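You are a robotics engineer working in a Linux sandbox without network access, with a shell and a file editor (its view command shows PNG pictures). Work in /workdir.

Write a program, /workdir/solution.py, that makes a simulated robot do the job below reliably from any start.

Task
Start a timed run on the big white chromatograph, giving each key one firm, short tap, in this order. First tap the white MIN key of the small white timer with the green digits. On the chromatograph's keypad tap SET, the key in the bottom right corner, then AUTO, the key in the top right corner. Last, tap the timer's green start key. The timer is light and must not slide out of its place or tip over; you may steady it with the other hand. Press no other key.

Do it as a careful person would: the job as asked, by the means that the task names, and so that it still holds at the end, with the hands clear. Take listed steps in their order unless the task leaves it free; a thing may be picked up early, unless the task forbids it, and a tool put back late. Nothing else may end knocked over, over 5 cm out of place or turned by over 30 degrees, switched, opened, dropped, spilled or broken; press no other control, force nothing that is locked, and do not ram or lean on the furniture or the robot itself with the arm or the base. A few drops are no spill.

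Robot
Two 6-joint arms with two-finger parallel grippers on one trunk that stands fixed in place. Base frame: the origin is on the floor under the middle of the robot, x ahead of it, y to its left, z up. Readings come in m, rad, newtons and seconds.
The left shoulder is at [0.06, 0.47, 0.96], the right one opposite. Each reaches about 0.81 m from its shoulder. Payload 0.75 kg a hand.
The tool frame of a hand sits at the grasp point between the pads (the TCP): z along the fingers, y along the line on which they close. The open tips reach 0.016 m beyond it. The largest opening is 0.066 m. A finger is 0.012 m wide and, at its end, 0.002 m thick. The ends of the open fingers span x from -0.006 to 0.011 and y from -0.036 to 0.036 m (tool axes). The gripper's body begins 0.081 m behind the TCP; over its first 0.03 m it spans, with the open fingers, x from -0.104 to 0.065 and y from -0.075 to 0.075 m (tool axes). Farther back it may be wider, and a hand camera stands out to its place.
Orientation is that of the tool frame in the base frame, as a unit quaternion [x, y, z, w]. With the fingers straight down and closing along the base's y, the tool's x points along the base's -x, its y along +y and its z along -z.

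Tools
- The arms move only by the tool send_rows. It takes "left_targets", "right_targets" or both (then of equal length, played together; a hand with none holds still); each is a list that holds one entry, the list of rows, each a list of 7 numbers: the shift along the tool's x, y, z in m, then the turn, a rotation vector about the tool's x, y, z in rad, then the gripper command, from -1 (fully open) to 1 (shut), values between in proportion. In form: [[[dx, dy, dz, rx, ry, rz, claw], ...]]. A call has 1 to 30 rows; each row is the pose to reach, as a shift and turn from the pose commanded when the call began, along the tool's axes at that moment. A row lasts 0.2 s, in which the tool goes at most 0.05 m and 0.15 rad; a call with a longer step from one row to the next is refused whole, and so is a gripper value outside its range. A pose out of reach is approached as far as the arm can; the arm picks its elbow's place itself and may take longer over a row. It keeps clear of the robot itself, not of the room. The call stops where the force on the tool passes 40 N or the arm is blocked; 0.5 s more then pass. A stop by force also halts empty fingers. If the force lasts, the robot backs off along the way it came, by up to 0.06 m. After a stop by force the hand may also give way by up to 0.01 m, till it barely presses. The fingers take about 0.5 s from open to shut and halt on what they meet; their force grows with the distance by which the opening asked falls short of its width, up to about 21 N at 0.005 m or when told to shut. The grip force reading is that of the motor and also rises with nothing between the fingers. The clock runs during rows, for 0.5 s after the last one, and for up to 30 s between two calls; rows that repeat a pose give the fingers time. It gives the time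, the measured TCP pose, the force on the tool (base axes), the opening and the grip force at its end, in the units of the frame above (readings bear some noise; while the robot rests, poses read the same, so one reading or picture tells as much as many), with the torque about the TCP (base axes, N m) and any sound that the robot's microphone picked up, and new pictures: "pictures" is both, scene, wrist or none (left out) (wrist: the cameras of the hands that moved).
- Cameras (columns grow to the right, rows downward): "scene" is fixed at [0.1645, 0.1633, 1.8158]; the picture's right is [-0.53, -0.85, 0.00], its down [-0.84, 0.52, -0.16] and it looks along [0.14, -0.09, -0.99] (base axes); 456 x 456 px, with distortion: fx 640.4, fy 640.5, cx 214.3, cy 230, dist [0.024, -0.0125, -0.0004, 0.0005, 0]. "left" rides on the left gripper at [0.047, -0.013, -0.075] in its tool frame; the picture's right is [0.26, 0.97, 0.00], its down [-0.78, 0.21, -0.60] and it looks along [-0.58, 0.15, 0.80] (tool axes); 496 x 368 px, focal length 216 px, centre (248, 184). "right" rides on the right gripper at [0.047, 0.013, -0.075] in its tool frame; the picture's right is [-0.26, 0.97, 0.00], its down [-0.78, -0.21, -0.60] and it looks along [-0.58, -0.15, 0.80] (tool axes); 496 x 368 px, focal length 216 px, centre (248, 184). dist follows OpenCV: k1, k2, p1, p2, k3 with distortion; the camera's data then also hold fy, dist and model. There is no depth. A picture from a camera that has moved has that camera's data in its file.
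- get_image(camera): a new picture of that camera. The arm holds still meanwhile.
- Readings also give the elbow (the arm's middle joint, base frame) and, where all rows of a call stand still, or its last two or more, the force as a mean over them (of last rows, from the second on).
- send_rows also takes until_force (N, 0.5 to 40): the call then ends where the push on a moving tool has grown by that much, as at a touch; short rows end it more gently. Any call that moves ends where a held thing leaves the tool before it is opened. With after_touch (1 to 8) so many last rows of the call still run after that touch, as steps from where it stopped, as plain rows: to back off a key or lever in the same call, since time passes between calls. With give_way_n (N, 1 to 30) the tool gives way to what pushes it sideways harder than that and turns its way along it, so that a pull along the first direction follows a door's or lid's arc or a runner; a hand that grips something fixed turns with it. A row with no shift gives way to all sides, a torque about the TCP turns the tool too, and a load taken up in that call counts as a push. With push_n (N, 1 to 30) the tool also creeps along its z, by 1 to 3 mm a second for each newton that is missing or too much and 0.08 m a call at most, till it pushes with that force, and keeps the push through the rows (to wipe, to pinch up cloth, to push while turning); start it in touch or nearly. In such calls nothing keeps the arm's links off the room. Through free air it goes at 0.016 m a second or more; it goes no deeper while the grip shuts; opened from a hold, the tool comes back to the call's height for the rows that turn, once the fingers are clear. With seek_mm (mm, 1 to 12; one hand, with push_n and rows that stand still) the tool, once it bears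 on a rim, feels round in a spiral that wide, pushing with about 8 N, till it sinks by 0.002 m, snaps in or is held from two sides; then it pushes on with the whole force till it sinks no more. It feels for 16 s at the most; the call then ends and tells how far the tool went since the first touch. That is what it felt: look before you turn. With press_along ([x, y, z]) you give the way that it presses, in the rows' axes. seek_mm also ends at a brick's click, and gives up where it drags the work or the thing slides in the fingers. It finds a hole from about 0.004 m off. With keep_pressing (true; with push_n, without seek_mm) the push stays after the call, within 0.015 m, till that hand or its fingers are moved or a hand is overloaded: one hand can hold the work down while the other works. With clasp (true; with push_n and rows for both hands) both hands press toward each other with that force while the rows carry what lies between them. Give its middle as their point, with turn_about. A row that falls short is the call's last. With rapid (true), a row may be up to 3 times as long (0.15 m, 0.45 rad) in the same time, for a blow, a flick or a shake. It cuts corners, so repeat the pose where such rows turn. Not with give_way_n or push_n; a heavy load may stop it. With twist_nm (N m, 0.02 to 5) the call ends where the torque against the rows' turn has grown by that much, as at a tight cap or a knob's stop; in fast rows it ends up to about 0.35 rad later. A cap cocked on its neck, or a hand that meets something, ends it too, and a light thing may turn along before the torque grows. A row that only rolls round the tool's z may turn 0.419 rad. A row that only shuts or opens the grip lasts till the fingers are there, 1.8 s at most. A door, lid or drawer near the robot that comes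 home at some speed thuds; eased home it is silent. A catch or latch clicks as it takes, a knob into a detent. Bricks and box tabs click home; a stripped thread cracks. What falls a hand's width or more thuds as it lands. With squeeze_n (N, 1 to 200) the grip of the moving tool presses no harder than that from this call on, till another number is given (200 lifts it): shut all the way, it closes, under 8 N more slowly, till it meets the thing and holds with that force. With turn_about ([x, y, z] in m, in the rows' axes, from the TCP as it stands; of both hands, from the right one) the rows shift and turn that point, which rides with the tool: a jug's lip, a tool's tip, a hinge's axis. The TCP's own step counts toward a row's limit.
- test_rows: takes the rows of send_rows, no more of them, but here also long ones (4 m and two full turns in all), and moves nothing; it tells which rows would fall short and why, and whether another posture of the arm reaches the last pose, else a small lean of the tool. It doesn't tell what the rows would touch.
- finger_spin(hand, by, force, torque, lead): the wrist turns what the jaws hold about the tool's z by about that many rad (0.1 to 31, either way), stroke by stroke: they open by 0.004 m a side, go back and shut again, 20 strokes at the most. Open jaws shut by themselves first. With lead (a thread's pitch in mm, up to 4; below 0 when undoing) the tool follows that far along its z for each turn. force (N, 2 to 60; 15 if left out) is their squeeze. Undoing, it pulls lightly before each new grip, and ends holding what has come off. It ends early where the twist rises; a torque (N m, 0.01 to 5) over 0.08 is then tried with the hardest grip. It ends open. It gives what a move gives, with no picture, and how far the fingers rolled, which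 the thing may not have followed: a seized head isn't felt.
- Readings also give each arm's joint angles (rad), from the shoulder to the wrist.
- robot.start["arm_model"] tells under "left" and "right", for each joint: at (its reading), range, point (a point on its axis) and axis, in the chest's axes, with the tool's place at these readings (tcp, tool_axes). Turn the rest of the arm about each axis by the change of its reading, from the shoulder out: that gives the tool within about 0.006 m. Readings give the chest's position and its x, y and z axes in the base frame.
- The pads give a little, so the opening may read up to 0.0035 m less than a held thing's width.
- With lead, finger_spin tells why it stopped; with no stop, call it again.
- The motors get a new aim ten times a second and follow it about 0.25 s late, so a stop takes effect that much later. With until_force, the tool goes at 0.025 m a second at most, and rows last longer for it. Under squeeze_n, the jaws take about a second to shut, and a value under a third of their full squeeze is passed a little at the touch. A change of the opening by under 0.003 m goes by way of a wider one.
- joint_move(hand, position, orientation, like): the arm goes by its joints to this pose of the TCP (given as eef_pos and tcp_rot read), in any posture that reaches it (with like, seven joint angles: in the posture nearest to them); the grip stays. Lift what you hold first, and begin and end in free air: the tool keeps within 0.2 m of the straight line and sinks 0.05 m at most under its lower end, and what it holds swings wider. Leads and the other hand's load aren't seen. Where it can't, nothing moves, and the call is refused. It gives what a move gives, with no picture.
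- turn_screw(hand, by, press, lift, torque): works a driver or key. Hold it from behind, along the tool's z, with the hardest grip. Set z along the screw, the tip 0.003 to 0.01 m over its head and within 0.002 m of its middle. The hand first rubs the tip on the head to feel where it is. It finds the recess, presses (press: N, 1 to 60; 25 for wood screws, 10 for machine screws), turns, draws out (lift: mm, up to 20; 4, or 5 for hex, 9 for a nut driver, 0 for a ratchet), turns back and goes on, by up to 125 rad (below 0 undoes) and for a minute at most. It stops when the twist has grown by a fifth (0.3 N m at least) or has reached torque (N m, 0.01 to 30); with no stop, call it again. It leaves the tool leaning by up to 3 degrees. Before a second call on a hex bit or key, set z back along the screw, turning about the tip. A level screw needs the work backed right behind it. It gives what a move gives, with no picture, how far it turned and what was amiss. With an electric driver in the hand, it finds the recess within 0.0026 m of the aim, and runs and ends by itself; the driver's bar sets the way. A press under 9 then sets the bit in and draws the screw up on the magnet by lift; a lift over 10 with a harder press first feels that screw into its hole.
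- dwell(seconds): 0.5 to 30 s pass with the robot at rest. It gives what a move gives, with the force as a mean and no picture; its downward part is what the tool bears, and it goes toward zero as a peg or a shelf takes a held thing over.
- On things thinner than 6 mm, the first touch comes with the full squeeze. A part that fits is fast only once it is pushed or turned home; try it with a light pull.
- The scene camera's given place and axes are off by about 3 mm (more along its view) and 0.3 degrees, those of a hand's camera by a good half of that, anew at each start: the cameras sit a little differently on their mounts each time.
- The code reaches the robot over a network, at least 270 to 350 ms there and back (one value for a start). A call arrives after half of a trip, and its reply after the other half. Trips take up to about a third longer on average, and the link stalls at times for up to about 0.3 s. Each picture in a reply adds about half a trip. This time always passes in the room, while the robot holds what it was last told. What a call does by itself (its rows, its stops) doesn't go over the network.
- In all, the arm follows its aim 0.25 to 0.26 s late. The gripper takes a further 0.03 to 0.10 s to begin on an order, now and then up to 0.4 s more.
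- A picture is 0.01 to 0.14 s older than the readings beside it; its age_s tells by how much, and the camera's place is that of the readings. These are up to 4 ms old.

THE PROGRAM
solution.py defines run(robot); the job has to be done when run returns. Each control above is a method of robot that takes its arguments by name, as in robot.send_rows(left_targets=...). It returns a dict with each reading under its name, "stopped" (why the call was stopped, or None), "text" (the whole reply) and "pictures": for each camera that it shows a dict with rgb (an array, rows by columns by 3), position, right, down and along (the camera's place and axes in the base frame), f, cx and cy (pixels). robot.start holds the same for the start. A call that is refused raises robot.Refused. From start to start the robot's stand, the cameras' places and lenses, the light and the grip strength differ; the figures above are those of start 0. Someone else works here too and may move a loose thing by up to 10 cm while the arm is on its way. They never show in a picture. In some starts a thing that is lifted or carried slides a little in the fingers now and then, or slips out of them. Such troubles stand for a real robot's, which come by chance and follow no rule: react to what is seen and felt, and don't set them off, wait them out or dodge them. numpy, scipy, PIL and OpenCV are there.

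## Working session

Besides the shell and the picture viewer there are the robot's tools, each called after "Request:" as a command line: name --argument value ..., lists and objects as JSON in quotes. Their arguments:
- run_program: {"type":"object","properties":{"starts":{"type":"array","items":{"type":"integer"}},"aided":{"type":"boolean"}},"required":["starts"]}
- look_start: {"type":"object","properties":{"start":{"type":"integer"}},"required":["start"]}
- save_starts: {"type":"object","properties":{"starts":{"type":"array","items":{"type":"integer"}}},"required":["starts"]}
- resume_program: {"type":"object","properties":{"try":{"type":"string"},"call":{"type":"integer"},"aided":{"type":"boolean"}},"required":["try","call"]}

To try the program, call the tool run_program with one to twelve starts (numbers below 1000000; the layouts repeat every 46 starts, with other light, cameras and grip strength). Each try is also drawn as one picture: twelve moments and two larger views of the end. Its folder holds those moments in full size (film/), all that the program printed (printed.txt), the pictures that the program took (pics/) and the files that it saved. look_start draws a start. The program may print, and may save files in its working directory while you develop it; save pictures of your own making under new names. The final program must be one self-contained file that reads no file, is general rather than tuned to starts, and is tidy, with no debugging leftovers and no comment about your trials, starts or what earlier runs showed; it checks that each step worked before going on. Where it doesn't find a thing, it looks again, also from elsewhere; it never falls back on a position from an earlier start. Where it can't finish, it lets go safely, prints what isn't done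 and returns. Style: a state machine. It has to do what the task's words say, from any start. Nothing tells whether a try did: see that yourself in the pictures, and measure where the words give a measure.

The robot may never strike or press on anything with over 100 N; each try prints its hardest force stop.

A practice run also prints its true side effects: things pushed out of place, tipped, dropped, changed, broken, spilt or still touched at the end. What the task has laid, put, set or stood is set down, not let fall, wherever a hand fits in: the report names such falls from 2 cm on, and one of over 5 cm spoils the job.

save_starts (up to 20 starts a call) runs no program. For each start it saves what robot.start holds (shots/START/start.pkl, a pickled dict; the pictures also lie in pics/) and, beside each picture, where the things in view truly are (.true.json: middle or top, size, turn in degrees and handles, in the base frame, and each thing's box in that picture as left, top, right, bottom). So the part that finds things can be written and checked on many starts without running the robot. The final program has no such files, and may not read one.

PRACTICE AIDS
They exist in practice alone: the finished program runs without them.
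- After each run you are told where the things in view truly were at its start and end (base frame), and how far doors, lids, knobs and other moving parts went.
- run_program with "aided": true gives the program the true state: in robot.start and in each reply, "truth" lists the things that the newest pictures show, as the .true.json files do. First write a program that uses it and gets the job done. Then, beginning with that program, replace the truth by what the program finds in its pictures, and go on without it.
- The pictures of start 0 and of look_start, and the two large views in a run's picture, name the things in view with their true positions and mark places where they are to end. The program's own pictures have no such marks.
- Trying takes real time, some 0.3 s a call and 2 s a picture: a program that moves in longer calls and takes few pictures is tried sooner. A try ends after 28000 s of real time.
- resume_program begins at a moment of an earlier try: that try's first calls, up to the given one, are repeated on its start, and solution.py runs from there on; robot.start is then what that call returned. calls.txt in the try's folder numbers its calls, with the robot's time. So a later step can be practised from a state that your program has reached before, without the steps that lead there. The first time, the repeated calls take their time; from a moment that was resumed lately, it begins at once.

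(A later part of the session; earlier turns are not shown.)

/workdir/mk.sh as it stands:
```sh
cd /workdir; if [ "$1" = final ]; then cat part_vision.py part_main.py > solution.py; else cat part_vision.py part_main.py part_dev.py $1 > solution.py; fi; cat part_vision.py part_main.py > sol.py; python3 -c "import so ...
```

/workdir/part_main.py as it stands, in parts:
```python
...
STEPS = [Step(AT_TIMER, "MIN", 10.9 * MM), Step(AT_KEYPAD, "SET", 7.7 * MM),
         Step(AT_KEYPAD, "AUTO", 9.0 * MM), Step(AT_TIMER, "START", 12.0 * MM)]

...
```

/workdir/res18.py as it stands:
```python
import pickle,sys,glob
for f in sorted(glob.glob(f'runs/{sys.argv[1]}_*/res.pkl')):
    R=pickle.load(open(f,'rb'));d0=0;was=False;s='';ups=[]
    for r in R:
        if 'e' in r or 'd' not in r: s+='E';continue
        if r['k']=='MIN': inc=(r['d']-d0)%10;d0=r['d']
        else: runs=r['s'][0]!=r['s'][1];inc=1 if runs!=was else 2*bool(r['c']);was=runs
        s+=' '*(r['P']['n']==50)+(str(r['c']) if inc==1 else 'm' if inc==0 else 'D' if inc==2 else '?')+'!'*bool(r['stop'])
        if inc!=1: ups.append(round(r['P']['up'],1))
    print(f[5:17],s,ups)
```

Request:
run_program --starts '[105,304,111,308]' --aided true

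```text
start 105: the program ran to its end; ended at 842 s after 437 calls; force stops 1, the hardest at 40 N; side effects: none; picture: runs/047_start105/film.png
truly, at the start (base frame, m): timer min key middle [0.551, -0.05, 0.738], slid to -0.0 (shut 0.0, open 0.002); set key on the white chromatograph middle [0.482, 0.138, 0.837], slid to -0.0 (shut 0.0, open 0.002); auto key on the white chromatograph middle [0.482, 0.138, 1.017], slid to -0.0 (shut 0.0, open 0.002); timer start key middle [0.551, -0.08, 0.738], slid to -0.0 (shut 0.0, open 0.002); stop key on the white chromatograph middle [0.482, 0.184, 1.017], slid to -0.0 (shut 0.0, open 0.002); start key on the white chromatograph middle [0.482, 0.23, 1.017], slid to -0.0 (shut 0.0, open 0.002); cool key on the white chromatograph middle [0.482, 0.184, 0.981], slid to -0.0 (shut 0.0, open 0.002); heat key on the white chromatograph middle [0.482, 0.23, 0.981], slid to -0.0 (shut 0.0, open 0.002); ignite key on the white chromatograph middle [0.482, 0.138, 0.981], slid to -0.0 (shut 0.0, open 0.002); eight key on the white chromatograph middle [0.482, 0.184, 0.945], slid to -0.0 (shut 0.0, open 0.002); seven key on the white chromatograph middle [0.482, 0.23, 0.945], slid to -0.0 (shut 0.0, open 0.002); nine key on the white chromatograph middle [0.482, 0.138, 0.945], slid to -0.0 (shut 0.0, open 0.002); wash vial middle [0.555, 0.15, 1.223], turned -91.0 degrees; five key on the white chromatograph middle [0.482, 0.184, 0.909], slid to -0.0 (shut 0.0, open 0.002); four key on the white chromatograph middle [0.482, 0.23, 0.909], slid to -0.0 (shut 0.0, open 0.002); six key on the white chromatograph middle [0.482, 0.138, 0.909], slid to -0.0 (shut 0.0, open 0.002)
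truly, at the end (base frame, m): timer min key middle [0.557, -0.049, 0.738], slid to -0.0 (shut 0.0, open 0.002); set key on the white chromatograph middle [0.482, 0.138, 0.837], slid to -0.0 (shut 0.0, open 0.002); auto key on the white chromatograph middle [0.482, 0.138, 1.017], slid to -0.0 (shut 0.0, open 0.002); timer start key middle [0.556, -0.079, 0.738], slid to -0.0 (shut 0.0, open 0.002); timer clear key middle [0.556, -0.109, 0.738], slid to -0.0 (shut 0.0, open 0.002); bench timer middle [0.58, -0.079, 0.737], turned -91.0 degrees; space key on the keyboard middle [0.652, -0.111, 0.728], slid to -0.0 (shut 0.0, open 0.003); left alt key on the keyboard middle [0.654, -0.026, 0.728], slid to -0.0 (shut 0.0, open 0.003); left fn key on the keyboard middle [0.654, 0.0, 0.728], slid to -0.0 (shut 0.0, open 0.003); v key on the keyboard middle [0.673, -0.075, 0.728], slid to -0.0 (shut 0.0, open 0.003); b key on the keyboard middle [0.673, -0.096, 0.728], slid to -0.0 (shut 0.0, open 0.003); c key on the keyboard middle [0.674, -0.055, 0.728], slid to -0.0 (shut 0.0, open 0.003); n key on the keyboard middle [0.673, -0.116, 0.728], slid to -0.0 (shut 0.0, open 0.003); x key on the keyboard middle [0.674, -0.034, 0.728], slid to -0.0 (shut 0.0, open 0.003); m key on the keyboard middle [0.672, -0.137, 0.728], slid to -0.0 (shut 0.0, open 0.003); z key on the keyboard middle [0.675, -0.014, 0.728], slid to -0.0 (shut 0.0, open 0.003)
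truly, parts that move: timer min key slides from 0 (shut) to 2 (open) mm: -0 at the start, -0 to -0 on the way, -0 at the end; set key on the white chromatograph slides from 0 (shut) to 2 (open) mm: -0 at the start, -0 to -0 on the way, -0 at the end; auto key on the white chromatograph slides from 0 (shut) to 2 (open) mm: -0 at the start, -0 to -0 on the way, -0 at the end; timer start key slides from 0 (shut) to 2 (open) mm: -0 at the start, -0 to 0.8 on the way, -0 at the end; stop key on the white chromatograph slides from 0 (shut) to 2 (open) mm: -0 at the start, -0 to -0 on the way, -0 at the end; start key on the white chromatograph slides from 0 (shut) to 2 (open) mm: -0 at the start, -0 to -0 on the way, -0 at the end; cool key on the white chromatograph slides from 0 (shut) to 2 (open) mm: -0 at the start, -0 to -0 on the way, -0 at the end; heat key on the white chromatograph slides from 0 (shut) to 2 (open) mm: -0 at the start, -0 to -0 on the way, -0 at the end

start 304: the program ran to its end; ended at 873 s after 434 calls; force stops 2, the hardest at 40 N; side effects: none; picture: runs/047_start304/film.png
truly, at the start (base frame, m): timer min key middle [0.501, -0.05, 0.738], slid to -0.0 (shut 0.0, open 0.002); set key on the white chromatograph middle [0.432, 0.138, 0.837], slid to -0.0 (shut 0.0, open 0.002); auto key on the white chromatograph middle [0.432, 0.138, 1.017], slid to -0.0 (shut 0.0, open 0.002); timer start key middle [0.501, -0.08, 0.738], slid to -0.0 (shut 0.0, open 0.002); stop key on the white chromatograph middle [0.432, 0.184, 1.017], slid to -0.0 (shut 0.0, open 0.002); start key on the white chromatograph middle [0.432, 0.23, 1.017], slid to -0.0 (shut 0.0, open 0.002); cool key on the white chromatograph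 middle [0.432, 0.184, 0.981], slid to -0.0 (shut 0.0, open 0.002); ignite key on the white chromatograph middle [0.432, 0.138, 0.981], slid to -0.0 (shut 0.0, open 0.002); heat key on the white chromatograph middle [0.432, 0.23, 0.981], slid to -0.0 (shut 0.0, open 0.002); eight key on the white chromatograph middle [0.432, 0.184, 0.945], slid to -0.0 (shut 0.0, open 0.002); nine key on the white chromatograph middle [0.432, 0.138, 0.945], slid to -0.0 (shut 0.0, open 0.002); seven key on the white chromatograph middle [0.432, 0.23, 0.945], slid to -0.0 (shut 0.0, open 0.002); wash vial middle [0.505, 0.15, 1.223], turned -91.0 degrees; five key on the white chromatograph middle [0.432, 0.184, 0.909], slid to -0.0 (shut 0.0, open 0.002); six key on the white chromatograph middle [0.432, 0.138, 0.909], slid to -0.0 (shut 0.0, open 0.002); sampler carousel middle [0.54, 0.185, 1.214], turned to 0.0 degrees (shut 0.0, open 360.0)
truly, at the end (base frame, m): timer min key middle [0.506, -0.05, 0.738], slid to -0.0 (shut 0.0, open 0.002); set key on the white chromatograph middle [0.432, 0.138, 0.837], slid to -0.0 (shut 0.0, open 0.002); auto key on the white chromatograph middle [0.432, 0.138, 1.017], slid to -0.0 (shut 0.0, open 0.002); timer start key middle [0.505, -0.079, 0.738], slid to -0.0 (shut 0.0, open 0.002); timer clear key middle [0.505, -0.109, 0.738], slid to -0.0 (shut 0.0, open 0.002); bench timer middle [0.529, -0.08, 0.737], turned -91.0 degrees; stop key on the white chromatograph middle [0.432, 0.184, 1.017], slid to -0.0 (shut 0.0, open 0.002); start key on the white chromatograph middle [0.432, 0.23, 1.017], slid to -0.0 (shut 0.0, open 0.002); space key on the keyboard middle [0.601, -0.111, 0.728], slid to -0.0 (shut 0.0, open 0.003); left alt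 key on the keyboard middle [0.603, -0.026, 0.728], slid to -0.0 (shut 0.0, open 0.003); left fn key on the keyboard middle [0.603, -0.001, 0.728], slid to -0.0 (shut 0.0, open 0.003); cool key on the white chromatograph middle [0.432, 0.184, 0.981], slid to -0.0 (shut 0.0, open 0.002); v key on the keyboard middle [0.622, -0.075, 0.728], slid to -0.0 (shut 0.0, open 0.003); c key on the keyboard middle [0.623, -0.055, 0.728], slid to -0.0 (shut 0.0, open 0.003); b key on the keyboard middle [0.622, -0.096, 0.728], slid to -0.0 (shut 0.0, open 0.003); ignite key on the white chromatograph middle [0.432, 0.138, 0.981], slid to -0.0 (shut 0.0, open 0.002)
truly, parts that move: timer min key slides from 0 (shut) to 2 (open) mm: -0 at the start, -0 to 1.3 on the way, -0 at the end; set key on the white chromatograph slides from 0 (shut) to 2 (open) mm: -0 at the start, -0 to -0 on the way, -0 at the end; auto key on the white chromatograph slides from 0 (shut) to 2 (open) mm: -0 at the start, -0 to -0 on the way, -0 at the end; timer start key slides from 0 (shut) to 2 (open) mm: -0 at the start, -0 to 0.5 on the way, -0 at the end; stop key on the white chromatograph slides from 0 (shut) to 2 (open) mm: -0 at the start, -0 to -0 on the way, -0 at the end; start key on the white chromatograph slides from 0 (shut) to 2 (open) mm: -0 at the start, -0 to -0 on the way, -0 at the end; cool key on the white chromatograph slides from 0 (shut) to 2 (open) mm: -0 at the start, -0 to -0 on the way, -0 at the end; ignite key on the white chromatograph slides from 0 (shut) to 2 (open) mm: -0 at the start, -0 to -0 on the way, -0 at the end

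start 111: the program ran to its end; ended at 870 s after 433 calls; force stops 1, the hardest at 40 N; side effects: none; picture: runs/047_start111/film.png
truly, at the start (base frame, m): timer min key middle [0.551, -0.05, 0.738], slid to -0.0 (shut 0.0, open 0.002); set key on the white chromatograph middle [0.482, 0.138, 0.837], slid to -0.0 (shut 0.0, open 0.002); auto key on the white chromatograph middle [0.482, 0.138, 1.017], slid to -0.0 (shut 0.0, open 0.002); timer start key middle [0.551, -0.08, 0.738], slid to -0.0 (shut 0.0, open 0.002); stop key on the white chromatograph middle [0.482, 0.184, 1.017], slid to -0.0 (shut 0.0, open 0.002); start key on the white chromatograph middle [0.482, 0.23, 1.017], slid to -0.0 (shut 0.0, open 0.002); cool key on the white chromatograph middle [0.482, 0.184, 0.981], slid to -0.0 (shut 0.0, open 0.002); ignite key on the white chromatograph middle [0.482, 0.138, 0.981], slid to -0.0 (shut 0.0, open 0.002); heat key on the white chromatograph middle [0.482, 0.23, 0.981], slid to -0.0 (shut 0.0, open 0.002); eight key on the white chromatograph middle [0.482, 0.184, 0.945], slid to -0.0 (shut 0.0, open 0.002); nine key on the white chromatograph middle [0.482, 0.138, 0.945], slid to -0.0 (shut 0.0, open 0.002); seven key on the white chromatograph middle [0.482, 0.23, 0.945], slid to -0.0 (shut 0.0, open 0.002); wash vial middle [0.555, 0.15, 1.223], turned -91.0 degrees; five key on the white chromatograph middle [0.482, 0.184, 0.909], slid to -0.0 (shut 0.0, open 0.002); six key on the white chromatograph middle [0.482, 0.138, 0.909], slid to -0.0 (shut 0.0, open 0.002); four key on the white chromatograph middle [0.482, 0.23, 0.909], slid to -0.0 (shut 0.0, open 0.002)
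truly, at the end (base frame, m): timer min key middle [0.558, -0.047, 0.738], slid to -0.0 (shut 0.0, open 0.002); set key on the white chromatograph middle [0.482, 0.138, 0.837], slid to -0.0 (shut 0.0, open 0.002); auto key on the white chromatograph middle [0.482, 0.138, 1.017], slid to -0.0 (shut 0.0, open 0.002); timer start key middle [0.557, -0.077, 0.738], slid to -0.0 (shut 0.0, open 0.002); timer clear key middle [0.556, -0.107, 0.738], slid to -0.0 (shut 0.0, open 0.002); bench timer middle [0.581, -0.078, 0.737], turned -91.0 degrees; space key on the keyboard middle [0.653, -0.11, 0.728], slid to -0.0 (shut 0.0, open 0.003); left alt key on the keyboard middle [0.655, -0.026, 0.728], slid to -0.0 (shut 0.0, open 0.003); left fn key on the keyboard middle [0.655, 0.0, 0.728], slid to -0.0 (shut 0.0, open 0.003); v key on the keyboard middle [0.674, -0.075, 0.728], slid to -0.0 (shut 0.0, open 0.003); c key on the keyboard middle [0.674, -0.055, 0.728], slid to -0.0 (shut 0.0, open 0.003); b key on the keyboard middle [0.673, -0.096, 0.728], slid to -0.0 (shut 0.0, open 0.003); x key on the keyboard middle [0.675, -0.034, 0.728], slid to -0.0 (shut 0.0, open 0.003); n key on the keyboard middle [0.673, -0.116, 0.728], slid to -0.0 (shut 0.0, open 0.003); stop key on the white chromatograph middle [0.482, 0.184, 1.017], slid to -0.0 (shut 0.0, open 0.002); z key on the keyboard middle [0.675, -0.014, 0.728], slid to -0.0 (shut 0.0, open 0.003)
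truly, parts that move: timer min key slides from 0 (shut) to 2 (open) mm: -0 at the start, -0 to -0 on the way, -0 at the end; set key on the white chromatograph slides from 0 (shut) to 2 (open) mm: -0 at the start, -0 to -0 on the way, -0 at the end; auto key on the white chromatograph slides from 0 (shut) to 2 (open) mm: -0 at the start, -0 to -0 on the way, -0 at the end; timer start key slides from 0 (shut) to 2 (open) mm: -0 at the start, -0 to 0.9 on the way, -0 at the end; stop key on the white chromatograph slides from 0 (shut) to 2 (open) mm: -0 at the start, -0 to -0 on the way, -0 at the end; start key on the white chromatograph slides from 0 (shut) to 2 (open) mm: -0 at the start, -0 to -0 on the way, -0 at the end; cool key on the white chromatograph slides from 0 (shut) to 2 (open) mm: -0 at the start, -0 to -0 on the way, -0 at the end; ignite key on the white chromatograph slides from 0 (shut) to 2 (open) mm: -0 at the start, -0 to -0 on the way, -0 at the end

start 308: the program ran to its end; ended at 868 s after 433 calls; force stops 1, the hardest at 40 N; side effects: none; picture: runs/047_start308/film.png
truly, at the start (base frame, m): timer min key middle [0.501, -0.05, 0.738], slid to -0.0 (shut 0.0, open 0.002); set key on the white chromatograph middle [0.432, 0.138, 0.837], slid to -0.0 (shut 0.0, open 0.002); auto key on the white chromatograph middle [0.432, 0.138, 1.017], slid to -0.0 (shut 0.0, open 0.002); timer start key middle [0.501, -0.08, 0.738], slid to -0.0 (shut 0.0, open 0.002); stop key on the white chromatograph middle [0.432, 0.184, 1.017], slid to -0.0 (shut 0.0, open 0.002); start key on the white chromatograph middle [0.432, 0.23, 1.017], slid to -0.0 (shut 0.0, open 0.002); cool key on the white chromatograph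 middle [0.432, 0.184, 0.981], slid to -0.0 (shut 0.0, open 0.002); heat key on the white chromatograph middle [0.432, 0.23, 0.981], slid to -0.0 (shut 0.0, open 0.002); ignite key on the white chromatograph middle [0.432, 0.138, 0.981], slid to -0.0 (shut 0.0, open 0.002); eight key on the white chromatograph middle [0.432, 0.184, 0.945], slid to -0.0 (shut 0.0, open 0.002); seven key on the white chromatograph middle [0.432, 0.23, 0.945], slid to -0.0 (shut 0.0, open 0.002); nine key on the white chromatograph middle [0.432, 0.138, 0.945], slid to -0.0 (shut 0.0, open 0.002); wash vial middle [0.505, 0.15, 1.223], turned -91.0 degrees; five key on the white chromatograph middle [0.432, 0.184, 0.909], slid to -0.0 (shut 0.0, open 0.002); four key on the white chromatograph middle [0.432, 0.23, 0.909], slid to -0.0 (shut 0.0, open 0.002); six key on the white chromatograph middle [0.432, 0.138, 0.909], slid to -0.0 (shut 0.0, open 0.002)
truly, at the end (base frame, m): timer min key middle [0.507, -0.049, 0.738], slid to -0.0 (shut 0.0, open 0.002); set key on the white chromatograph middle [0.432, 0.138, 0.837], slid to -0.0 (shut 0.0, open 0.002); auto key on the white chromatograph middle [0.432, 0.138, 1.017], slid to -0.0 (shut 0.0, open 0.002); timer start key middle [0.506, -0.079, 0.738], slid to -0.0 (shut 0.0, open 0.002); timer clear key middle [0.506, -0.109, 0.738], slid to -0.0 (shut 0.0, open 0.002); bench timer middle [0.53, -0.079, 0.737], turned -91.0 degrees; stop key on the white chromatograph middle [0.432, 0.184, 1.017], slid to -0.0 (shut 0.0, open 0.002); start key on the white chromatograph middle [0.432, 0.23, 1.017], slid to -0.0 (shut 0.0, open 0.002); space key on the keyboard middle [0.602, -0.111, 0.728], slid to -0.0 (shut 0.0, open 0.003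); left alt key on the keyboard middle [0.604, -0.026, 0.728], slid to -0.0 (shut 0.0, open 0.003); left fn key on the keyboard middle [0.604, -0.001, 0.728], slid to -0.0 (shut 0.0, open 0.003); v key on the keyboard middle [0.623, -0.075, 0.728], slid to -0.0 (shut 0.0, open 0.003); c key on the keyboard middle [0.624, -0.055, 0.728], slid to -0.0 (shut 0.0, open 0.003); b key on the keyboard middle [0.623, -0.096, 0.728], slid to -0.0 (shut 0.0, open 0.003); cool key on the white chromatograph middle [0.432, 0.184, 0.981], slid to -0.0 (shut 0.0, open 0.002); x key on the keyboard middle [0.624, -0.034, 0.728], slid to -0.0 (shut 0.0, open 0.003)
truly, parts that move: timer min key slides from 0 (shut) to 2 (open) mm: -0 at the start, -0 to -0 on the way, -0 at the end; set key on the white chromatograph slides from 0 (shut) to 2 (open) mm: -0 at the start, -0 to -0 on the way, -0 at the end; auto key on the white chromatograph slides from 0 (shut) to 2 (open) mm: -0 at the start, -0 to -0 on the way, -0 at the end; timer start key slides from 0 (shut) to 2 (open) mm: -0 at the start, -0 to 0.5 on the way, -0 at the end; stop key on the white chromatograph slides from 0 (shut) to 2 (open) mm: -0 at the start, -0 to -0 on the way, -0 at the end; start key on the white chromatograph slides from 0 (shut) to 2 (open) mm: -0 at the start, -0 to -0 on the way, -0 at the end; cool key on the white chromatograph slides from 0 (shut) to 2 (open) mm: -0 at the start, -0 to -0 on the way, -0 at the end; heat key on the white chromatograph slides from 0 (shut) to 2 (open) mm: -0 at the start, -0 to -0 on the way, -0 at the end
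```

```bash
cd /workdir; sh mk.sh final; python3 res18.py 047
```

```text
047_start105 11111111111111111221101110111111111111111111111111 11mm111112101m21104!11111111111 [1.1, 3.4, 2.0]
047_start111 11112211111111210121111111112111111111111121111111 1111211111111111111111113!21111 []
047_start304 10111110112111111112!1111111121110111111110121m1111 0011101111112111110111121110D!1 [2.5, 2.2]
047_start308 21111110101D12111111111112101110112111111111211111 1211112111111111111111122112!1D [1.6, 2.5]
```

```bash
cd /workdir; sed -i 's/"START", 12.0/"START", 11.8/' part_main.py; sh mk.sh final; cp solution.py final_v48.py; awk 'length>120' solution.py; grep -c "development" solution.py; sed -n '/^# side: the arm/,/^State = /p' solution.py
```

```text
0
# side: the arm that works this panel. attitudes: the hand's angles to it, best first.
# landing: where the fingertip meets a key, from the key's middle. way: its direction onto the key.
# stroke: how far it is sent in the one row that presses. rebound: its shift off the key, which must not drag on it.
# surveys: the distances from which the whole panel is looked at. aside: the shift that then clears the hand.
# lookouts: places close to the trunk, with pitch and yaw, from which to search.
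Station = namedtuple("Station", "face side attitudes landing way stroke rebound surveys aside lookouts")

# The timer is tapped steeply from above, so that the push holds it to the bench, and high on a key to allow for that.
AT_TIMER = Station(
    TIMER, "right", attitudes=[(49, 14, -5), (52, 25, -4), (50, 35), (55, 5), (45, 45)],
    landing=(0, -2 * MM, 0), way=heading_for(58, -14), stroke=15 * MM, rebound=-0.062 * heading_for(63, -21),
    surveys=(0.13, 0.085), aside=(-0.06, -0.08, 0.11),
    lookouts=[(0.27, -0.12, 1.00, 75, 10), (0.27, 0.02, 1.02, 80, 20), (0.27, -0.30, 1.00, 70, 10),
              (0.27, -0.08, 0.92, 55, 15), (0.27, -0.45, 1.05, 75, 0)])
AT_KEYPAD = Station(
    KEYPAD, "left", attitudes=[(20, -8, 14), (25, -25, 14)],
    landing=(0, 0, 0), way=heading_for(2, 2), stroke=6.5 * MM, rebound=-0.060 * heading_for(10, -12),
    surveys=(0.12,), aside=(-0.01, 0.02, 0.02),
    lookouts=[(0.27, 0.24, 1.08, 50, -12), (0.28, 0.20, 1.02, 30, -15), (0.27, 0.08, 1.06, 45, -25),
              (0.28, 0.36, 1.08, 50, -10)])

# depth: how far below the key's top the fingertip is sent. The lagging arm turns back about halfway there.
Step = namedtuple("Step", "station label depth")
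STEPS = [Step(AT_TIMER, "MIN", 10.9 * MM), Step(AT_KEYPAD, "SET", 7.7 * MM),
         Step(AT_KEYPAD, "AUTO", 9.0 * MM), Step(AT_TIMER, "START", 11.8 * MM)]

State = Enum("State", "FIND SURVEY CHECK AIM TAP RETREAT CLEAR RECOVER GIVE_UP DONE")
```

Request:
run_program --starts '[423,424,425,426,427,428,429,430,431,432,433,434]'

```text
start 423: the program ran to its end; ended at 81 s after 32 calls; force stops 1, the hardest at 40 N; side effects: none; picture: runs/048_start423/film.png
truly, at the start (base frame, m): timer min key middle [0.501, 0.0, 0.738], slid to -0.0 (shut 0.0, open 0.002); set key on the white chromatograph middle [0.432, 0.188, 0.837], slid to -0.0 (shut 0.0, open 0.002); auto key on the white chromatograph middle [0.432, 0.188, 1.017], slid to -0.0 (shut 0.0, open 0.002); timer start key middle [0.501, -0.03, 0.738], slid to -0.0 (shut 0.0, open 0.002); start key on the white chromatograph middle [0.432, 0.28, 1.017], slid to -0.0 (shut 0.0, open 0.002); stop key on the white chromatograph middle [0.432, 0.234, 1.017], slid to -0.0 (shut 0.0, open 0.002); wash vial middle [0.505, 0.2, 1.223], turned -91.0 degrees; heat key on the white chromatograph middle [0.432, 0.28, 0.981], slid to -0.0 (shut 0.0, open 0.002); cool key on the white chromatograph middle [0.432, 0.234, 0.981], slid to -0.0 (shut 0.0, open 0.002); ignite key on the white chromatograph middle [0.432, 0.188, 0.981], slid to -0.0 (shut 0.0, open 0.002); sampler carousel middle [0.54, 0.235, 1.214], turned to 0.0 degrees (shut 0.0, open 360.0); seven key on the white chromatograph middle [0.432, 0.28, 0.945], slid to -0.0 (shut 0.0, open 0.002); eight key on the white chromatograph middle [0.432, 0.234, 0.945], slid to -0.0 (shut 0.0, open 0.002); disc tray middle [0.502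, -0.573, 1.04], slid to 0.0 (shut 0.0, open 0.145); nine key on the white chromatograph middle [0.432, 0.188, 0.945], slid to -0.0 (shut 0.0, open 0.002); four key on the white chromatograph middle [0.432, 0.28, 0.909], slid to -0.0 (shut 0.0, open 0.002)
truly, at the end (base frame, m): timer min key middle [0.501, 0.0, 0.738], slid to -0.0 (shut 0.0, open 0.002); set key on the white chromatograph middle [0.432, 0.188, 0.837], slid to -0.0 (shut 0.0, open 0.002); auto key on the white chromatograph middle [0.432, 0.188, 1.017], slid to -0.0 (shut 0.0, open 0.002); timer start key middle [0.501, -0.03, 0.738], slid to -0.0 (shut 0.0, open 0.002); start key on the white chromatograph middle [0.432, 0.28, 1.017], slid to -0.0 (shut 0.0, open 0.002); stop key on the white chromatograph middle [0.432, 0.234, 1.017], slid to -0.0 (shut 0.0, open 0.002); heat key on the white chromatograph middle [0.432, 0.28, 0.981], slid to -0.0 (shut 0.0, open 0.002); cool key on the white chromatograph middle [0.432, 0.234, 0.981], slid to -0.0 (shut 0.0, open 0.002); seven key on the white chromatograph middle [0.432, 0.28, 0.945], slid to -0.0 (shut 0.0, open 0.002); eight key on the white chromatograph middle [0.432, 0.234, 0.945], slid to -0.0 (shut 0.0, open 0.002); ignite key on the white chromatograph middle [0.432, 0.188, 0.981], slid to -0.0 (shut 0.0, open 0.002); nine key on the white chromatograph middle [0.432, 0.188, 0.945], slid to -0.0 (shut 0.0, open 0.002); four key on the white chromatograph middle [0.432, 0.28, 0.909], slid to -0.0 (shut 0.0, open 0.002); five key on the white chromatograph middle [0.432, 0.234, 0.909], slid to -0.0 (shut 0.0, open 0.002); six key on the white chromatograph middle [0.432, 0.188, 0.909], slid to -0.0 (shut 0.0, open 0.002); one key on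 the white chromatograph middle [0.432, 0.28, 0.873], slid to -0.0 (shut 0.0, open 0.002)
truly, parts that move: timer min key slides from 0 (shut) to 2 (open) mm: -0 at the start, -0 to -0 on the way, -0 at the end; set key on the white chromatograph slides from 0 (shut) to 2 (open) mm: -0 at the start, -0 to 1.1 on the way, -0 at the end; auto key on the white chromatograph slides from 0 (shut) to 2 (open) mm: -0 at the start, -0 to -0 on the way, -0 at the end; timer start key slides from 0 (shut) to 2 (open) mm: -0 at the start, -0 to -0 on the way, -0 at the end; start key on the white chromatograph slides from 0 (shut) to 2 (open) mm: -0 at the start, -0 to -0 on the way, -0 at the end; stop key on the white chromatograph slides from 0 (shut) to 2 (open) mm: -0 at the start, -0 to -0 on the way, -0 at the end; heat key on the white chromatograph slides from 0 (shut) to 2 (open) mm: -0 at the start, -0 to -0 on the way, -0 at the end; cool key on the white chromatograph slides from 0 (shut) to 2 (open) mm: -0 at the start, -0 to -0 on the way, -0 at the end

start 424: the program ran to its end; ended at 85 s after 35 calls; force stops 0; side effects: none; picture: runs/048_start424/film.png
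truly, at the start (base frame, m): timer min key middle [0.551, -0.05, 0.738], slid to -0.0 (shut 0.0, open 0.002); set key on the white chromatograph middle [0.482, 0.138, 0.837], slid to -0.0 (shut 0.0, open 0.002); auto key on the white chromatograph middle [0.482, 0.138, 1.017], slid to -0.0 (shut 0.0, open 0.002); timer start key middle [0.551, -0.08, 0.738], slid to -0.0 (shut 0.0, open 0.002); start key on the white chromatograph middle [0.482, 0.23, 1.017], slid to -0.0 (shut 0.0, open 0.002); stop key on the white chromatograph middle [0.482, 0.184, 1.017], slid to -0.0 (shut 0.0, open 0.002); heat key on the white chromatograph middle [0.482, 0.23, 0.981], slid to -0.0 (shut 0.0, open 0.002); cool key on the white chromatograph middle [0.482, 0.184, 0.981], slid to -0.0 (shut 0.0, open 0.002); ignite key on the white chromatograph middle [0.482, 0.138, 0.981], slid to -0.0 (shut 0.0, open 0.002); seven key on the white chromatograph middle [0.482, 0.23, 0.945], slid to -0.0 (shut 0.0, open 0.002); eight key on the white chromatograph middle [0.482, 0.184, 0.945], slid to -0.0 (shut 0.0, open 0.002); nine key on the white chromatograph middle [0.482, 0.138, 0.945], slid to -0.0 (shut 0.0, open 0.002); four key on the white chromatograph middle [0.482, 0.23, 0.909], slid to -0.0 (shut 0.0, open 0.002); five key on the white chromatograph middle [0.482, 0.184, 0.909], slid to -0.0 (shut 0.0, open 0.002); six key on the white chromatograph middle [0.482, 0.138, 0.909], slid to -0.0 (shut 0.0, open 0.002); one key on the white chromatograph middle [0.482, 0.23, 0.873], slid to -0.0 (shut 0.0, open 0.002)
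truly, at the end (base frame, m): timer min key middle [0.551, -0.05, 0.738], slid to -0.0 (shut 0.0, open 0.002); set key on the white chromatograph middle [0.482, 0.138, 0.837], slid to -0.0 (shut 0.0, open 0.002); auto key on the white chromatograph middle [0.482, 0.138, 1.017], slid to -0.0 (shut 0.0, open 0.002); timer start key middle [0.551, -0.08, 0.738], slid to -0.0 (shut 0.0, open 0.002); start key on the white chromatograph middle [0.482, 0.23, 1.017], slid to -0.0 (shut 0.0, open 0.002); stop key on the white chromatograph middle [0.482, 0.184, 1.017], slid to -0.0 (shut 0.0, open 0.002); heat key on the white chromatograph middle [0.482, 0.23, 0.981], slid to -0.0 (shut 0.0, open 0.002); cool key on the white chromatograph middle [0.482, 0.184, 0.981], slid to -0.0 (shut 0.0, open 0.002); seven key on the white chromatograph middle [0.482, 0.23, 0.945], slid to -0.0 (shut 0.0, open 0.002); eight key on the white chromatograph middle [0.482, 0.184, 0.945], slid to -0.0 (shut 0.0, open 0.002); ignite key on the white chromatograph middle [0.482, 0.138, 0.981], slid to -0.0 (shut 0.0, open 0.002); nine key on the white chromatograph middle [0.482, 0.138, 0.945], slid to -0.0 (shut 0.0, open 0.002); four key on the white chromatograph middle [0.482, 0.23, 0.909], slid to -0.0 (shut 0.0, open 0.002); five key on the white chromatograph middle [0.482, 0.184, 0.909], slid to -0.0 (shut 0.0, open 0.002); six key on the white chromatograph middle [0.482, 0.138, 0.909], slid to -0.0 (shut 0.0, open 0.002); one key on the white chromatograph middle [0.482, 0.23, 0.873], slid to -0.0 (shut 0.0, open 0.002)
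truly, parts that move: timer min key slides from 0 (shut) to 2 (open) mm: -0 at the start, -0 to -0 on the way, -0 at the end; set key on the white chromatograph slides from 0 (shut) to 2 (open) mm: -0 at the start, -0 to -0 on the way, -0 at the end; auto key on the white chromatograph slides from 0 (shut) to 2 (open) mm: -0 at the start, -0 to -0 on the way, -0 at the end; timer start key slides from 0 (shut) to 2 (open) mm: -0 at the start, -0 to -0 on the way, -0 at the end; start key on the white chromatograph slides from 0 (shut) to 2 (open) mm: -0 at the start, -0 to -0 on the way, -0 at the end; stop key on the white chromatograph slides from 0 (shut) to 2 (open) mm: -0 at the start, -0 to -0 on the way, -0 at the end; heat key on the white chromatograph slides from 0 (shut) to 2 (open) mm: -0 at the start, -0 to -0 on the way, -0 at the end; cool key on the white chromatograph slides from 0 (shut) to 2 (open) mm: -0 at the start, -0 to -0 on the way, -0 at the end

start 425: the program ran to its end; ended at 75 s after 29 calls; force stops 0; side effects: none; picture: runs/048_start425/film.png
truly, at the start (base frame, m): timer min key middle [0.501, -0.05, 0.738], slid to -0.0 (shut 0.0, open 0.002); set key on the white chromatograph middle [0.432, 0.138, 0.837], slid to -0.0 (shut 0.0, open 0.002); auto key on the white chromatograph middle [0.432, 0.138, 1.017], slid to -0.0 (shut 0.0, open 0.002); timer start key middle [0.501, -0.08, 0.738], slid to -0.0 (shut 0.0, open 0.002); stop key on the white chromatograph middle [0.432, 0.184, 1.017], slid to -0.0 (shut 0.0, open 0.002); start key on the white chromatograph middle [0.432, 0.23, 1.017], slid to -0.0 (shut 0.0, open 0.002); cool key on the white chromatograph middle [0.432, 0.184, 0.981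], slid to -0.0 (shut 0.0, open 0.002); heat key on the white chromatograph middle [0.432, 0.23, 0.981], slid to -0.0 (shut 0.0, open 0.002); ignite key on the white chromatograph middle [0.432, 0.138, 0.981], slid to -0.0 (shut 0.0, open 0.002); eight key on the white chromatograph middle [0.432, 0.184, 0.945], slid to -0.0 (shut 0.0, open 0.002); seven key on the white chromatograph middle [0.432, 0.23, 0.945], slid to -0.0 (shut 0.0, open 0.002); nine key on the white chromatograph middle [0.432, 0.138, 0.945], slid to -0.0 (shut 0.0, open 0.002); wash vial middle [0.505, 0.15, 1.223], turned -91.0 degrees; five key on the white chromatograph middle [0.432, 0.184, 0.909], slid to -0.0 (shut 0.0, open 0.002); four key on the white chromatograph middle [0.432, 0.23, 0.909], slid to -0.0 (shut 0.0, open 0.002); six key on the white chromatograph middle [0.432, 0.138, 0.909], slid to -0.0 (shut 0.0, open 0.002)
truly, at the end (base frame, m): timer min key middle [0.501, -0.05, 0.738], slid to -0.0 (shut 0.0, open 0.002); set key on the white chromatograph middle [0.432, 0.138, 0.837], slid to -0.0 (shut 0.0, open 0.002); auto key on the white chromatograph middle [0.432, 0.138, 1.017], slid to -0.0 (shut 0.0, open 0.002); timer start key middle [0.501, -0.08, 0.738], slid to -0.0 (shut 0.0, open 0.002); start key on the white chromatograph middle [0.432, 0.23, 1.017], slid to -0.0 (shut 0.0, open 0.002); stop key on the white chromatograph middle [0.432, 0.184, 1.017], slid to -0.0 (shut 0.0, open 0.002); heat key on the white chromatograph middle [0.432, 0.23, 0.981], slid to -0.0 (shut 0.0, open 0.002); cool key on the white chromatograph middle [0.432, 0.184, 0.981], slid to -0.0 (shut 0.0, open 0.002); seven key on the white chromatograph middle [0.432, 0.23, 0.945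], slid to -0.0 (shut 0.0, open 0.002); eight key on the white chromatograph middle [0.432, 0.184, 0.945], slid to -0.0 (shut 0.0, open 0.002); ignite key on the white chromatograph middle [0.432, 0.138, 0.981], slid to -0.0 (shut 0.0, open 0.002); nine key on the white chromatograph middle [0.432, 0.138, 0.945], slid to -0.0 (shut 0.0, open 0.002); four key on the white chromatograph middle [0.432, 0.23, 0.909], slid to -0.0 (shut 0.0, open 0.002); five key on the white chromatograph middle [0.432, 0.184, 0.909], slid to -0.0 (shut 0.0, open 0.002); six key on the white chromatograph middle [0.432, 0.138, 0.909], slid to -0.0 (shut 0.0, open 0.002); one key on the white chromatograph middle [0.432, 0.23, 0.873], slid to -0.0 (shut 0.0, open 0.002)
truly, parts that move: timer min key slides from 0 (shut) to 2 (open) mm: -0 at the start, -0 to -0 on the way, -0 at the end; set key on the white chromatograph slides from 0 (shut) to 2 (open) mm: -0 at the start, -0 to -0 on the way, -0 at the end; auto key on the white chromatograph slides from 0 (shut) to 2 (open) mm: -0 at the start, -0 to -0 on the way, -0 at the end; timer start key slides from 0 (shut) to 2 (open) mm: -0 at the start, -0 to -0 on the way, -0 at the end; stop key on the white chromatograph slides from 0 (shut) to 2 (open) mm: -0 at the start, -0 to -0 on the way, -0 at the end; start key on the white chromatograph slides from 0 (shut) to 2 (open) mm: -0 at the start, -0 to -0 on the way, -0 at the end; cool key on the white chromatograph slides from 0 (shut) to 2 (open) mm: -0 at the start, -0 to -0 on the way, -0 at the end; heat key on the white chromatograph slides from 0 (shut) to 2 (open) mm: -0 at the start, -0 to -0 on the way, -0 at the end

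start 426: the program ran to its end; ended at 71 s after 29 calls; force stops 0; side effects: none; picture: runs/048_start426/film.png
truly, at the start (base frame, m): timer min key middle [0.501, 0.0, 0.738], slid to -0.0 (shut 0.0, open 0.002); set key on the white chromatograph middle [0.432, 0.188, 0.837], slid to -0.0 (shut 0.0, open 0.002); auto key on the white chromatograph middle [0.432, 0.188, 1.017], slid to -0.0 (shut 0.0, open 0.002); timer start key middle [0.501, -0.03, 0.738], slid to -0.0 (shut 0.0, open 0.002); stop key on the white chromatograph middle [0.432, 0.234, 1.017], slid to -0.0 (shut 0.0, open 0.002); start key on the white chromatograph middle [0.432, 0.28, 1.017], slid to -0.0 (shut 0.0, open 0.002); ignite key on the white chromatograph middle [0.432, 0.188, 0.981], slid to -0.0 (shut 0.0, open 0.002); cool key on the white chromatograph middle [0.432, 0.234, 0.981], slid to -0.0 (shut 0.0, open 0.002); heat key on the white chromatograph middle [0.432, 0.28, 0.981], slid to -0.0 (shut 0.0, open 0.002); nine key on the white chromatograph middle [0.432, 0.188, 0.945], slid to -0.0 (shut 0.0, open 0.002); eight key on the white chromatograph middle [0.432, 0.234, 0.945], slid to -0.0 (shut 0.0, open 0.002); seven key on the white chromatograph middle [0.432, 0.28, 0.945], slid to -0.0 (shut 0.0, open 0.002); six key on the white chromatograph middle [0.432, 0.188, 0.909], slid to -0.0 (shut 0.0, open 0.002); five key on the white chromatograph middle [0.432, 0.234, 0.909], slid to -0.0 (shut 0.0, open 0.002); four key on the white chromatograph middle [0.432, 0.28, 0.909], slid to -0.0 (shut 0.0, open 0.002); sampler carousel middle [0.54, 0.235, 1.214], turned to 0.0 degrees (shut 0.0, open 360.0)
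truly, at the end (base frame, m): timer min key middle [0.502, 0.001, 0.738], slid to -0.0 (shut 0.0, open 0.002); set key on the white chromatograph middle [0.432, 0.188, 0.837], slid to -0.0 (shut 0.0, open 0.002); auto key on the white chromatograph middle [0.432, 0.188, 1.017], slid to -0.0 (shut 0.0, open 0.002); timer start key middle [0.502, -0.029, 0.738], slid to -0.0 (shut 0.0, open 0.002); stop key on the white chromatograph middle [0.432, 0.234, 1.017], slid to -0.0 (shut 0.0, open 0.002); start key on the white chromatograph middle [0.432, 0.28, 1.017], slid to -0.0 (shut 0.0, open 0.002); cool key on the white chromatograph middle [0.432, 0.234, 0.981], slid to -0.0 (shut 0.0, open 0.002); heat key on the white chromatograph middle [0.432, 0.28, 0.981], slid to -0.0 (shut 0.0, open 0.002); ignite key on the white chromatograph middle [0.432, 0.188, 0.981], slid to -0.0 (shut 0.0, open 0.002); eight key on the white chromatograph middle [0.432, 0.234, 0.945], slid to -0.0 (shut 0.0, open 0.002); seven key on the white chromatograph middle [0.432, 0.28, 0.945], slid to -0.0 (shut 0.0, open 0.002); nine key on the white chromatograph middle [0.432, 0.188, 0.945], slid to -0.0 (shut 0.0, open 0.002); five key on the white chromatograph middle [0.432, 0.234, 0.909], slid to -0.0 (shut 0.0, open 0.002); four key on the white chromatograph middle [0.432, 0.28, 0.909], slid to -0.0 (shut 0.0, open 0.002); six key on the white chromatograph middle [0.432, 0.188, 0.909], slid to -0.0 (shut 0.0, open 0.002); three key on the white chromatograph middle [0.432, 0.188, 0.873], slid to -0.0 (shut 0.0, open 0.002)
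truly, parts that move: timer min key slides from 0 (shut) to 2 (open) mm: -0 at the start, -0 to -0 on the way, -0 at the end; set key on the white chromatograph slides from 0 (shut) to 2 (open) mm: -0 at the start, -0 to -0 on the way, -0 at the end; auto key on the white chromatograph slides from 0 (shut) to 2 (open) mm: -0 at the start, -0 to -0 on the way, -0 at the end; timer start key slides from 0 (shut) to 2 (open) mm: -0 at the start, -0 to -0 on the way, -0 at the end; stop key on the white chromatograph slides from 0 (shut) to 2 (open) mm: -0 at the start, -0 to -0 on the way, -0 at the end; start key on the white chromatograph slides from 0 (shut) to 2 (open) mm: -0 at the start, -0 to -0 on the way, -0 at the end; ignite key on the white chromatograph slides from 0 (shut) to 2 (open) mm: -0 at the start, -0 to -0 on the way, -0 at the end; cool key on the white chromatograph slides from 0 (shut) to 2 (open) mm: -0 at the start, -0 to -0 on the way, -0 at the end

start 427: the program ran to its end; ended at 77 s after 29 calls; force stops 0; side effects: none; picture: runs/048_start427/film.png
truly, at the start (base frame, m): timer min key middle [0.551, -0.05, 0.738], slid to -0.0 (shut 0.0, open 0.002); set key on the white chromatograph middle [0.482, 0.138, 0.837], slid to -0.0 (shut 0.0, open 0.002); auto key on the white chromatograph middle [0.482, 0.138, 1.017], slid to -0.0 (shut 0.0, open 0.002); timer start key middle [0.551, -0.08, 0.738], slid to -0.0 (shut 0.0, open 0.002); stop key on the white chromatograph middle [0.482, 0.184, 1.017], slid to -0.0 (shut 0.0, open 0.002); start key on the white chromatograph middle [0.482, 0.23, 1.017], slid to -0.0 (shut 0.0, open 0.002); cool key on the white chromatograph middle [0.482, 0.184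, 0.981], slid to -0.0 (shut 0.0, open 0.002); heat key on the white chromatograph middle [0.482, 0.23, 0.981], slid to -0.0 (shut 0.0, open 0.002); ignite key on the white chromatograph middle [0.482, 0.138, 0.981], slid to -0.0 (shut 0.0, open 0.002); eight key on the white chromatograph middle [0.482, 0.184, 0.945], slid to -0.0 (shut 0.0, open 0.002); seven key on the white chromatograph middle [0.482, 0.23, 0.945], slid to -0.0 (shut 0.0, open 0.002); nine key on the white chromatograph middle [0.482, 0.138, 0.945], slid to -0.0 (shut 0.0, open 0.002); wash vial middle [0.555, 0.15, 1.223], turned -91.0 degrees; five key on the white chromatograph middle [0.482, 0.184, 0.909], slid to -0.0 (shut 0.0, open 0.002); four key on the white chromatograph middle [0.482, 0.23, 0.909], slid to -0.0 (shut 0.0, open 0.002); six key on the white chromatograph middle [0.482, 0.138, 0.909], slid to -0.0 (shut 0.0, open 0.002)
truly, at the end (base frame, m): timer min key middle [0.551, -0.05, 0.738], slid to -0.0 (shut 0.0, open 0.002); set key on the white chromatograph middle [0.482, 0.138, 0.837], slid to -0.0 (shut 0.0, open 0.002); auto key on the white chromatograph middle [0.482, 0.138, 1.017], slid to -0.0 (shut 0.0, open 0.002); timer start key middle [0.551, -0.08, 0.738], slid to -0.0 (shut 0.0, open 0.002); start key on the white chromatograph middle [0.482, 0.23, 1.017], slid to -0.0 (shut 0.0, open 0.002); stop key on the white chromatograph middle [0.482, 0.184, 1.017], slid to -0.0 (shut 0.0, open 0.002); heat key on the white chromatograph middle [0.482, 0.23, 0.981], slid to -0.0 (shut 0.0, open 0.002); cool key on the white chromatograph middle [0.482, 0.184, 0.981], slid to -0.0 (shut 0.0, open 0.002); seven key on the white chromatograph middle [0.482, 0.23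, 0.945], slid to -0.0 (shut 0.0, open 0.002); eight key on the white chromatograph middle [0.482, 0.184, 0.945], slid to -0.0 (shut 0.0, open 0.002); ignite key on the white chromatograph middle [0.482, 0.138, 0.981], slid to -0.0 (shut 0.0, open 0.002); nine key on the white chromatograph middle [0.482, 0.138, 0.945], slid to -0.0 (shut 0.0, open 0.002); four key on the white chromatograph middle [0.482, 0.23, 0.909], slid to -0.0 (shut 0.0, open 0.002); five key on the white chromatograph middle [0.482, 0.184, 0.909], slid to -0.0 (shut 0.0, open 0.002); six key on the white chromatograph middle [0.482, 0.138, 0.909], slid to -0.0 (shut 0.0, open 0.002); one key on the white chromatograph middle [0.482, 0.23, 0.873], slid to -0.0 (shut 0.0, open 0.002)
truly, parts that move: timer min key slides from 0 (shut) to 2 (open) mm: -0 at the start, -0 to -0 on the way, -0 at the end; set key on the white chromatograph slides from 0 (shut) to 2 (open) mm: -0 at the start, -0 to -0 on the way, -0 at the end; auto key on the white chromatograph slides from 0 (shut) to 2 (open) mm: -0 at the start, -0 to -0 on the way, -0 at the end; timer start key slides from 0 (shut) to 2 (open) mm: -0 at the start, -0 to -0 on the way, -0 at the end; stop key on the white chromatograph slides from 0 (shut) to 2 (open) mm: -0 at the start, -0 to -0 on the way, -0 at the end; start key on the white chromatograph slides from 0 (shut) to 2 (open) mm: -0 at the start, -0 to -0 on the way, -0 at the end; cool key on the white chromatograph slides from 0 (shut) to 2 (open) mm: -0 at the start, -0 to -0 on the way, -0 at the end; heat key on the white chromatograph slides from 0 (shut) to 2 (open) mm: -0 at the start, -0 to -0 on the way, -0 at the end

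start 428: the program ran to its end; ended at 79 s after 31 calls; force stops 0; side effects: none; picture: runs/048_start428/film.png
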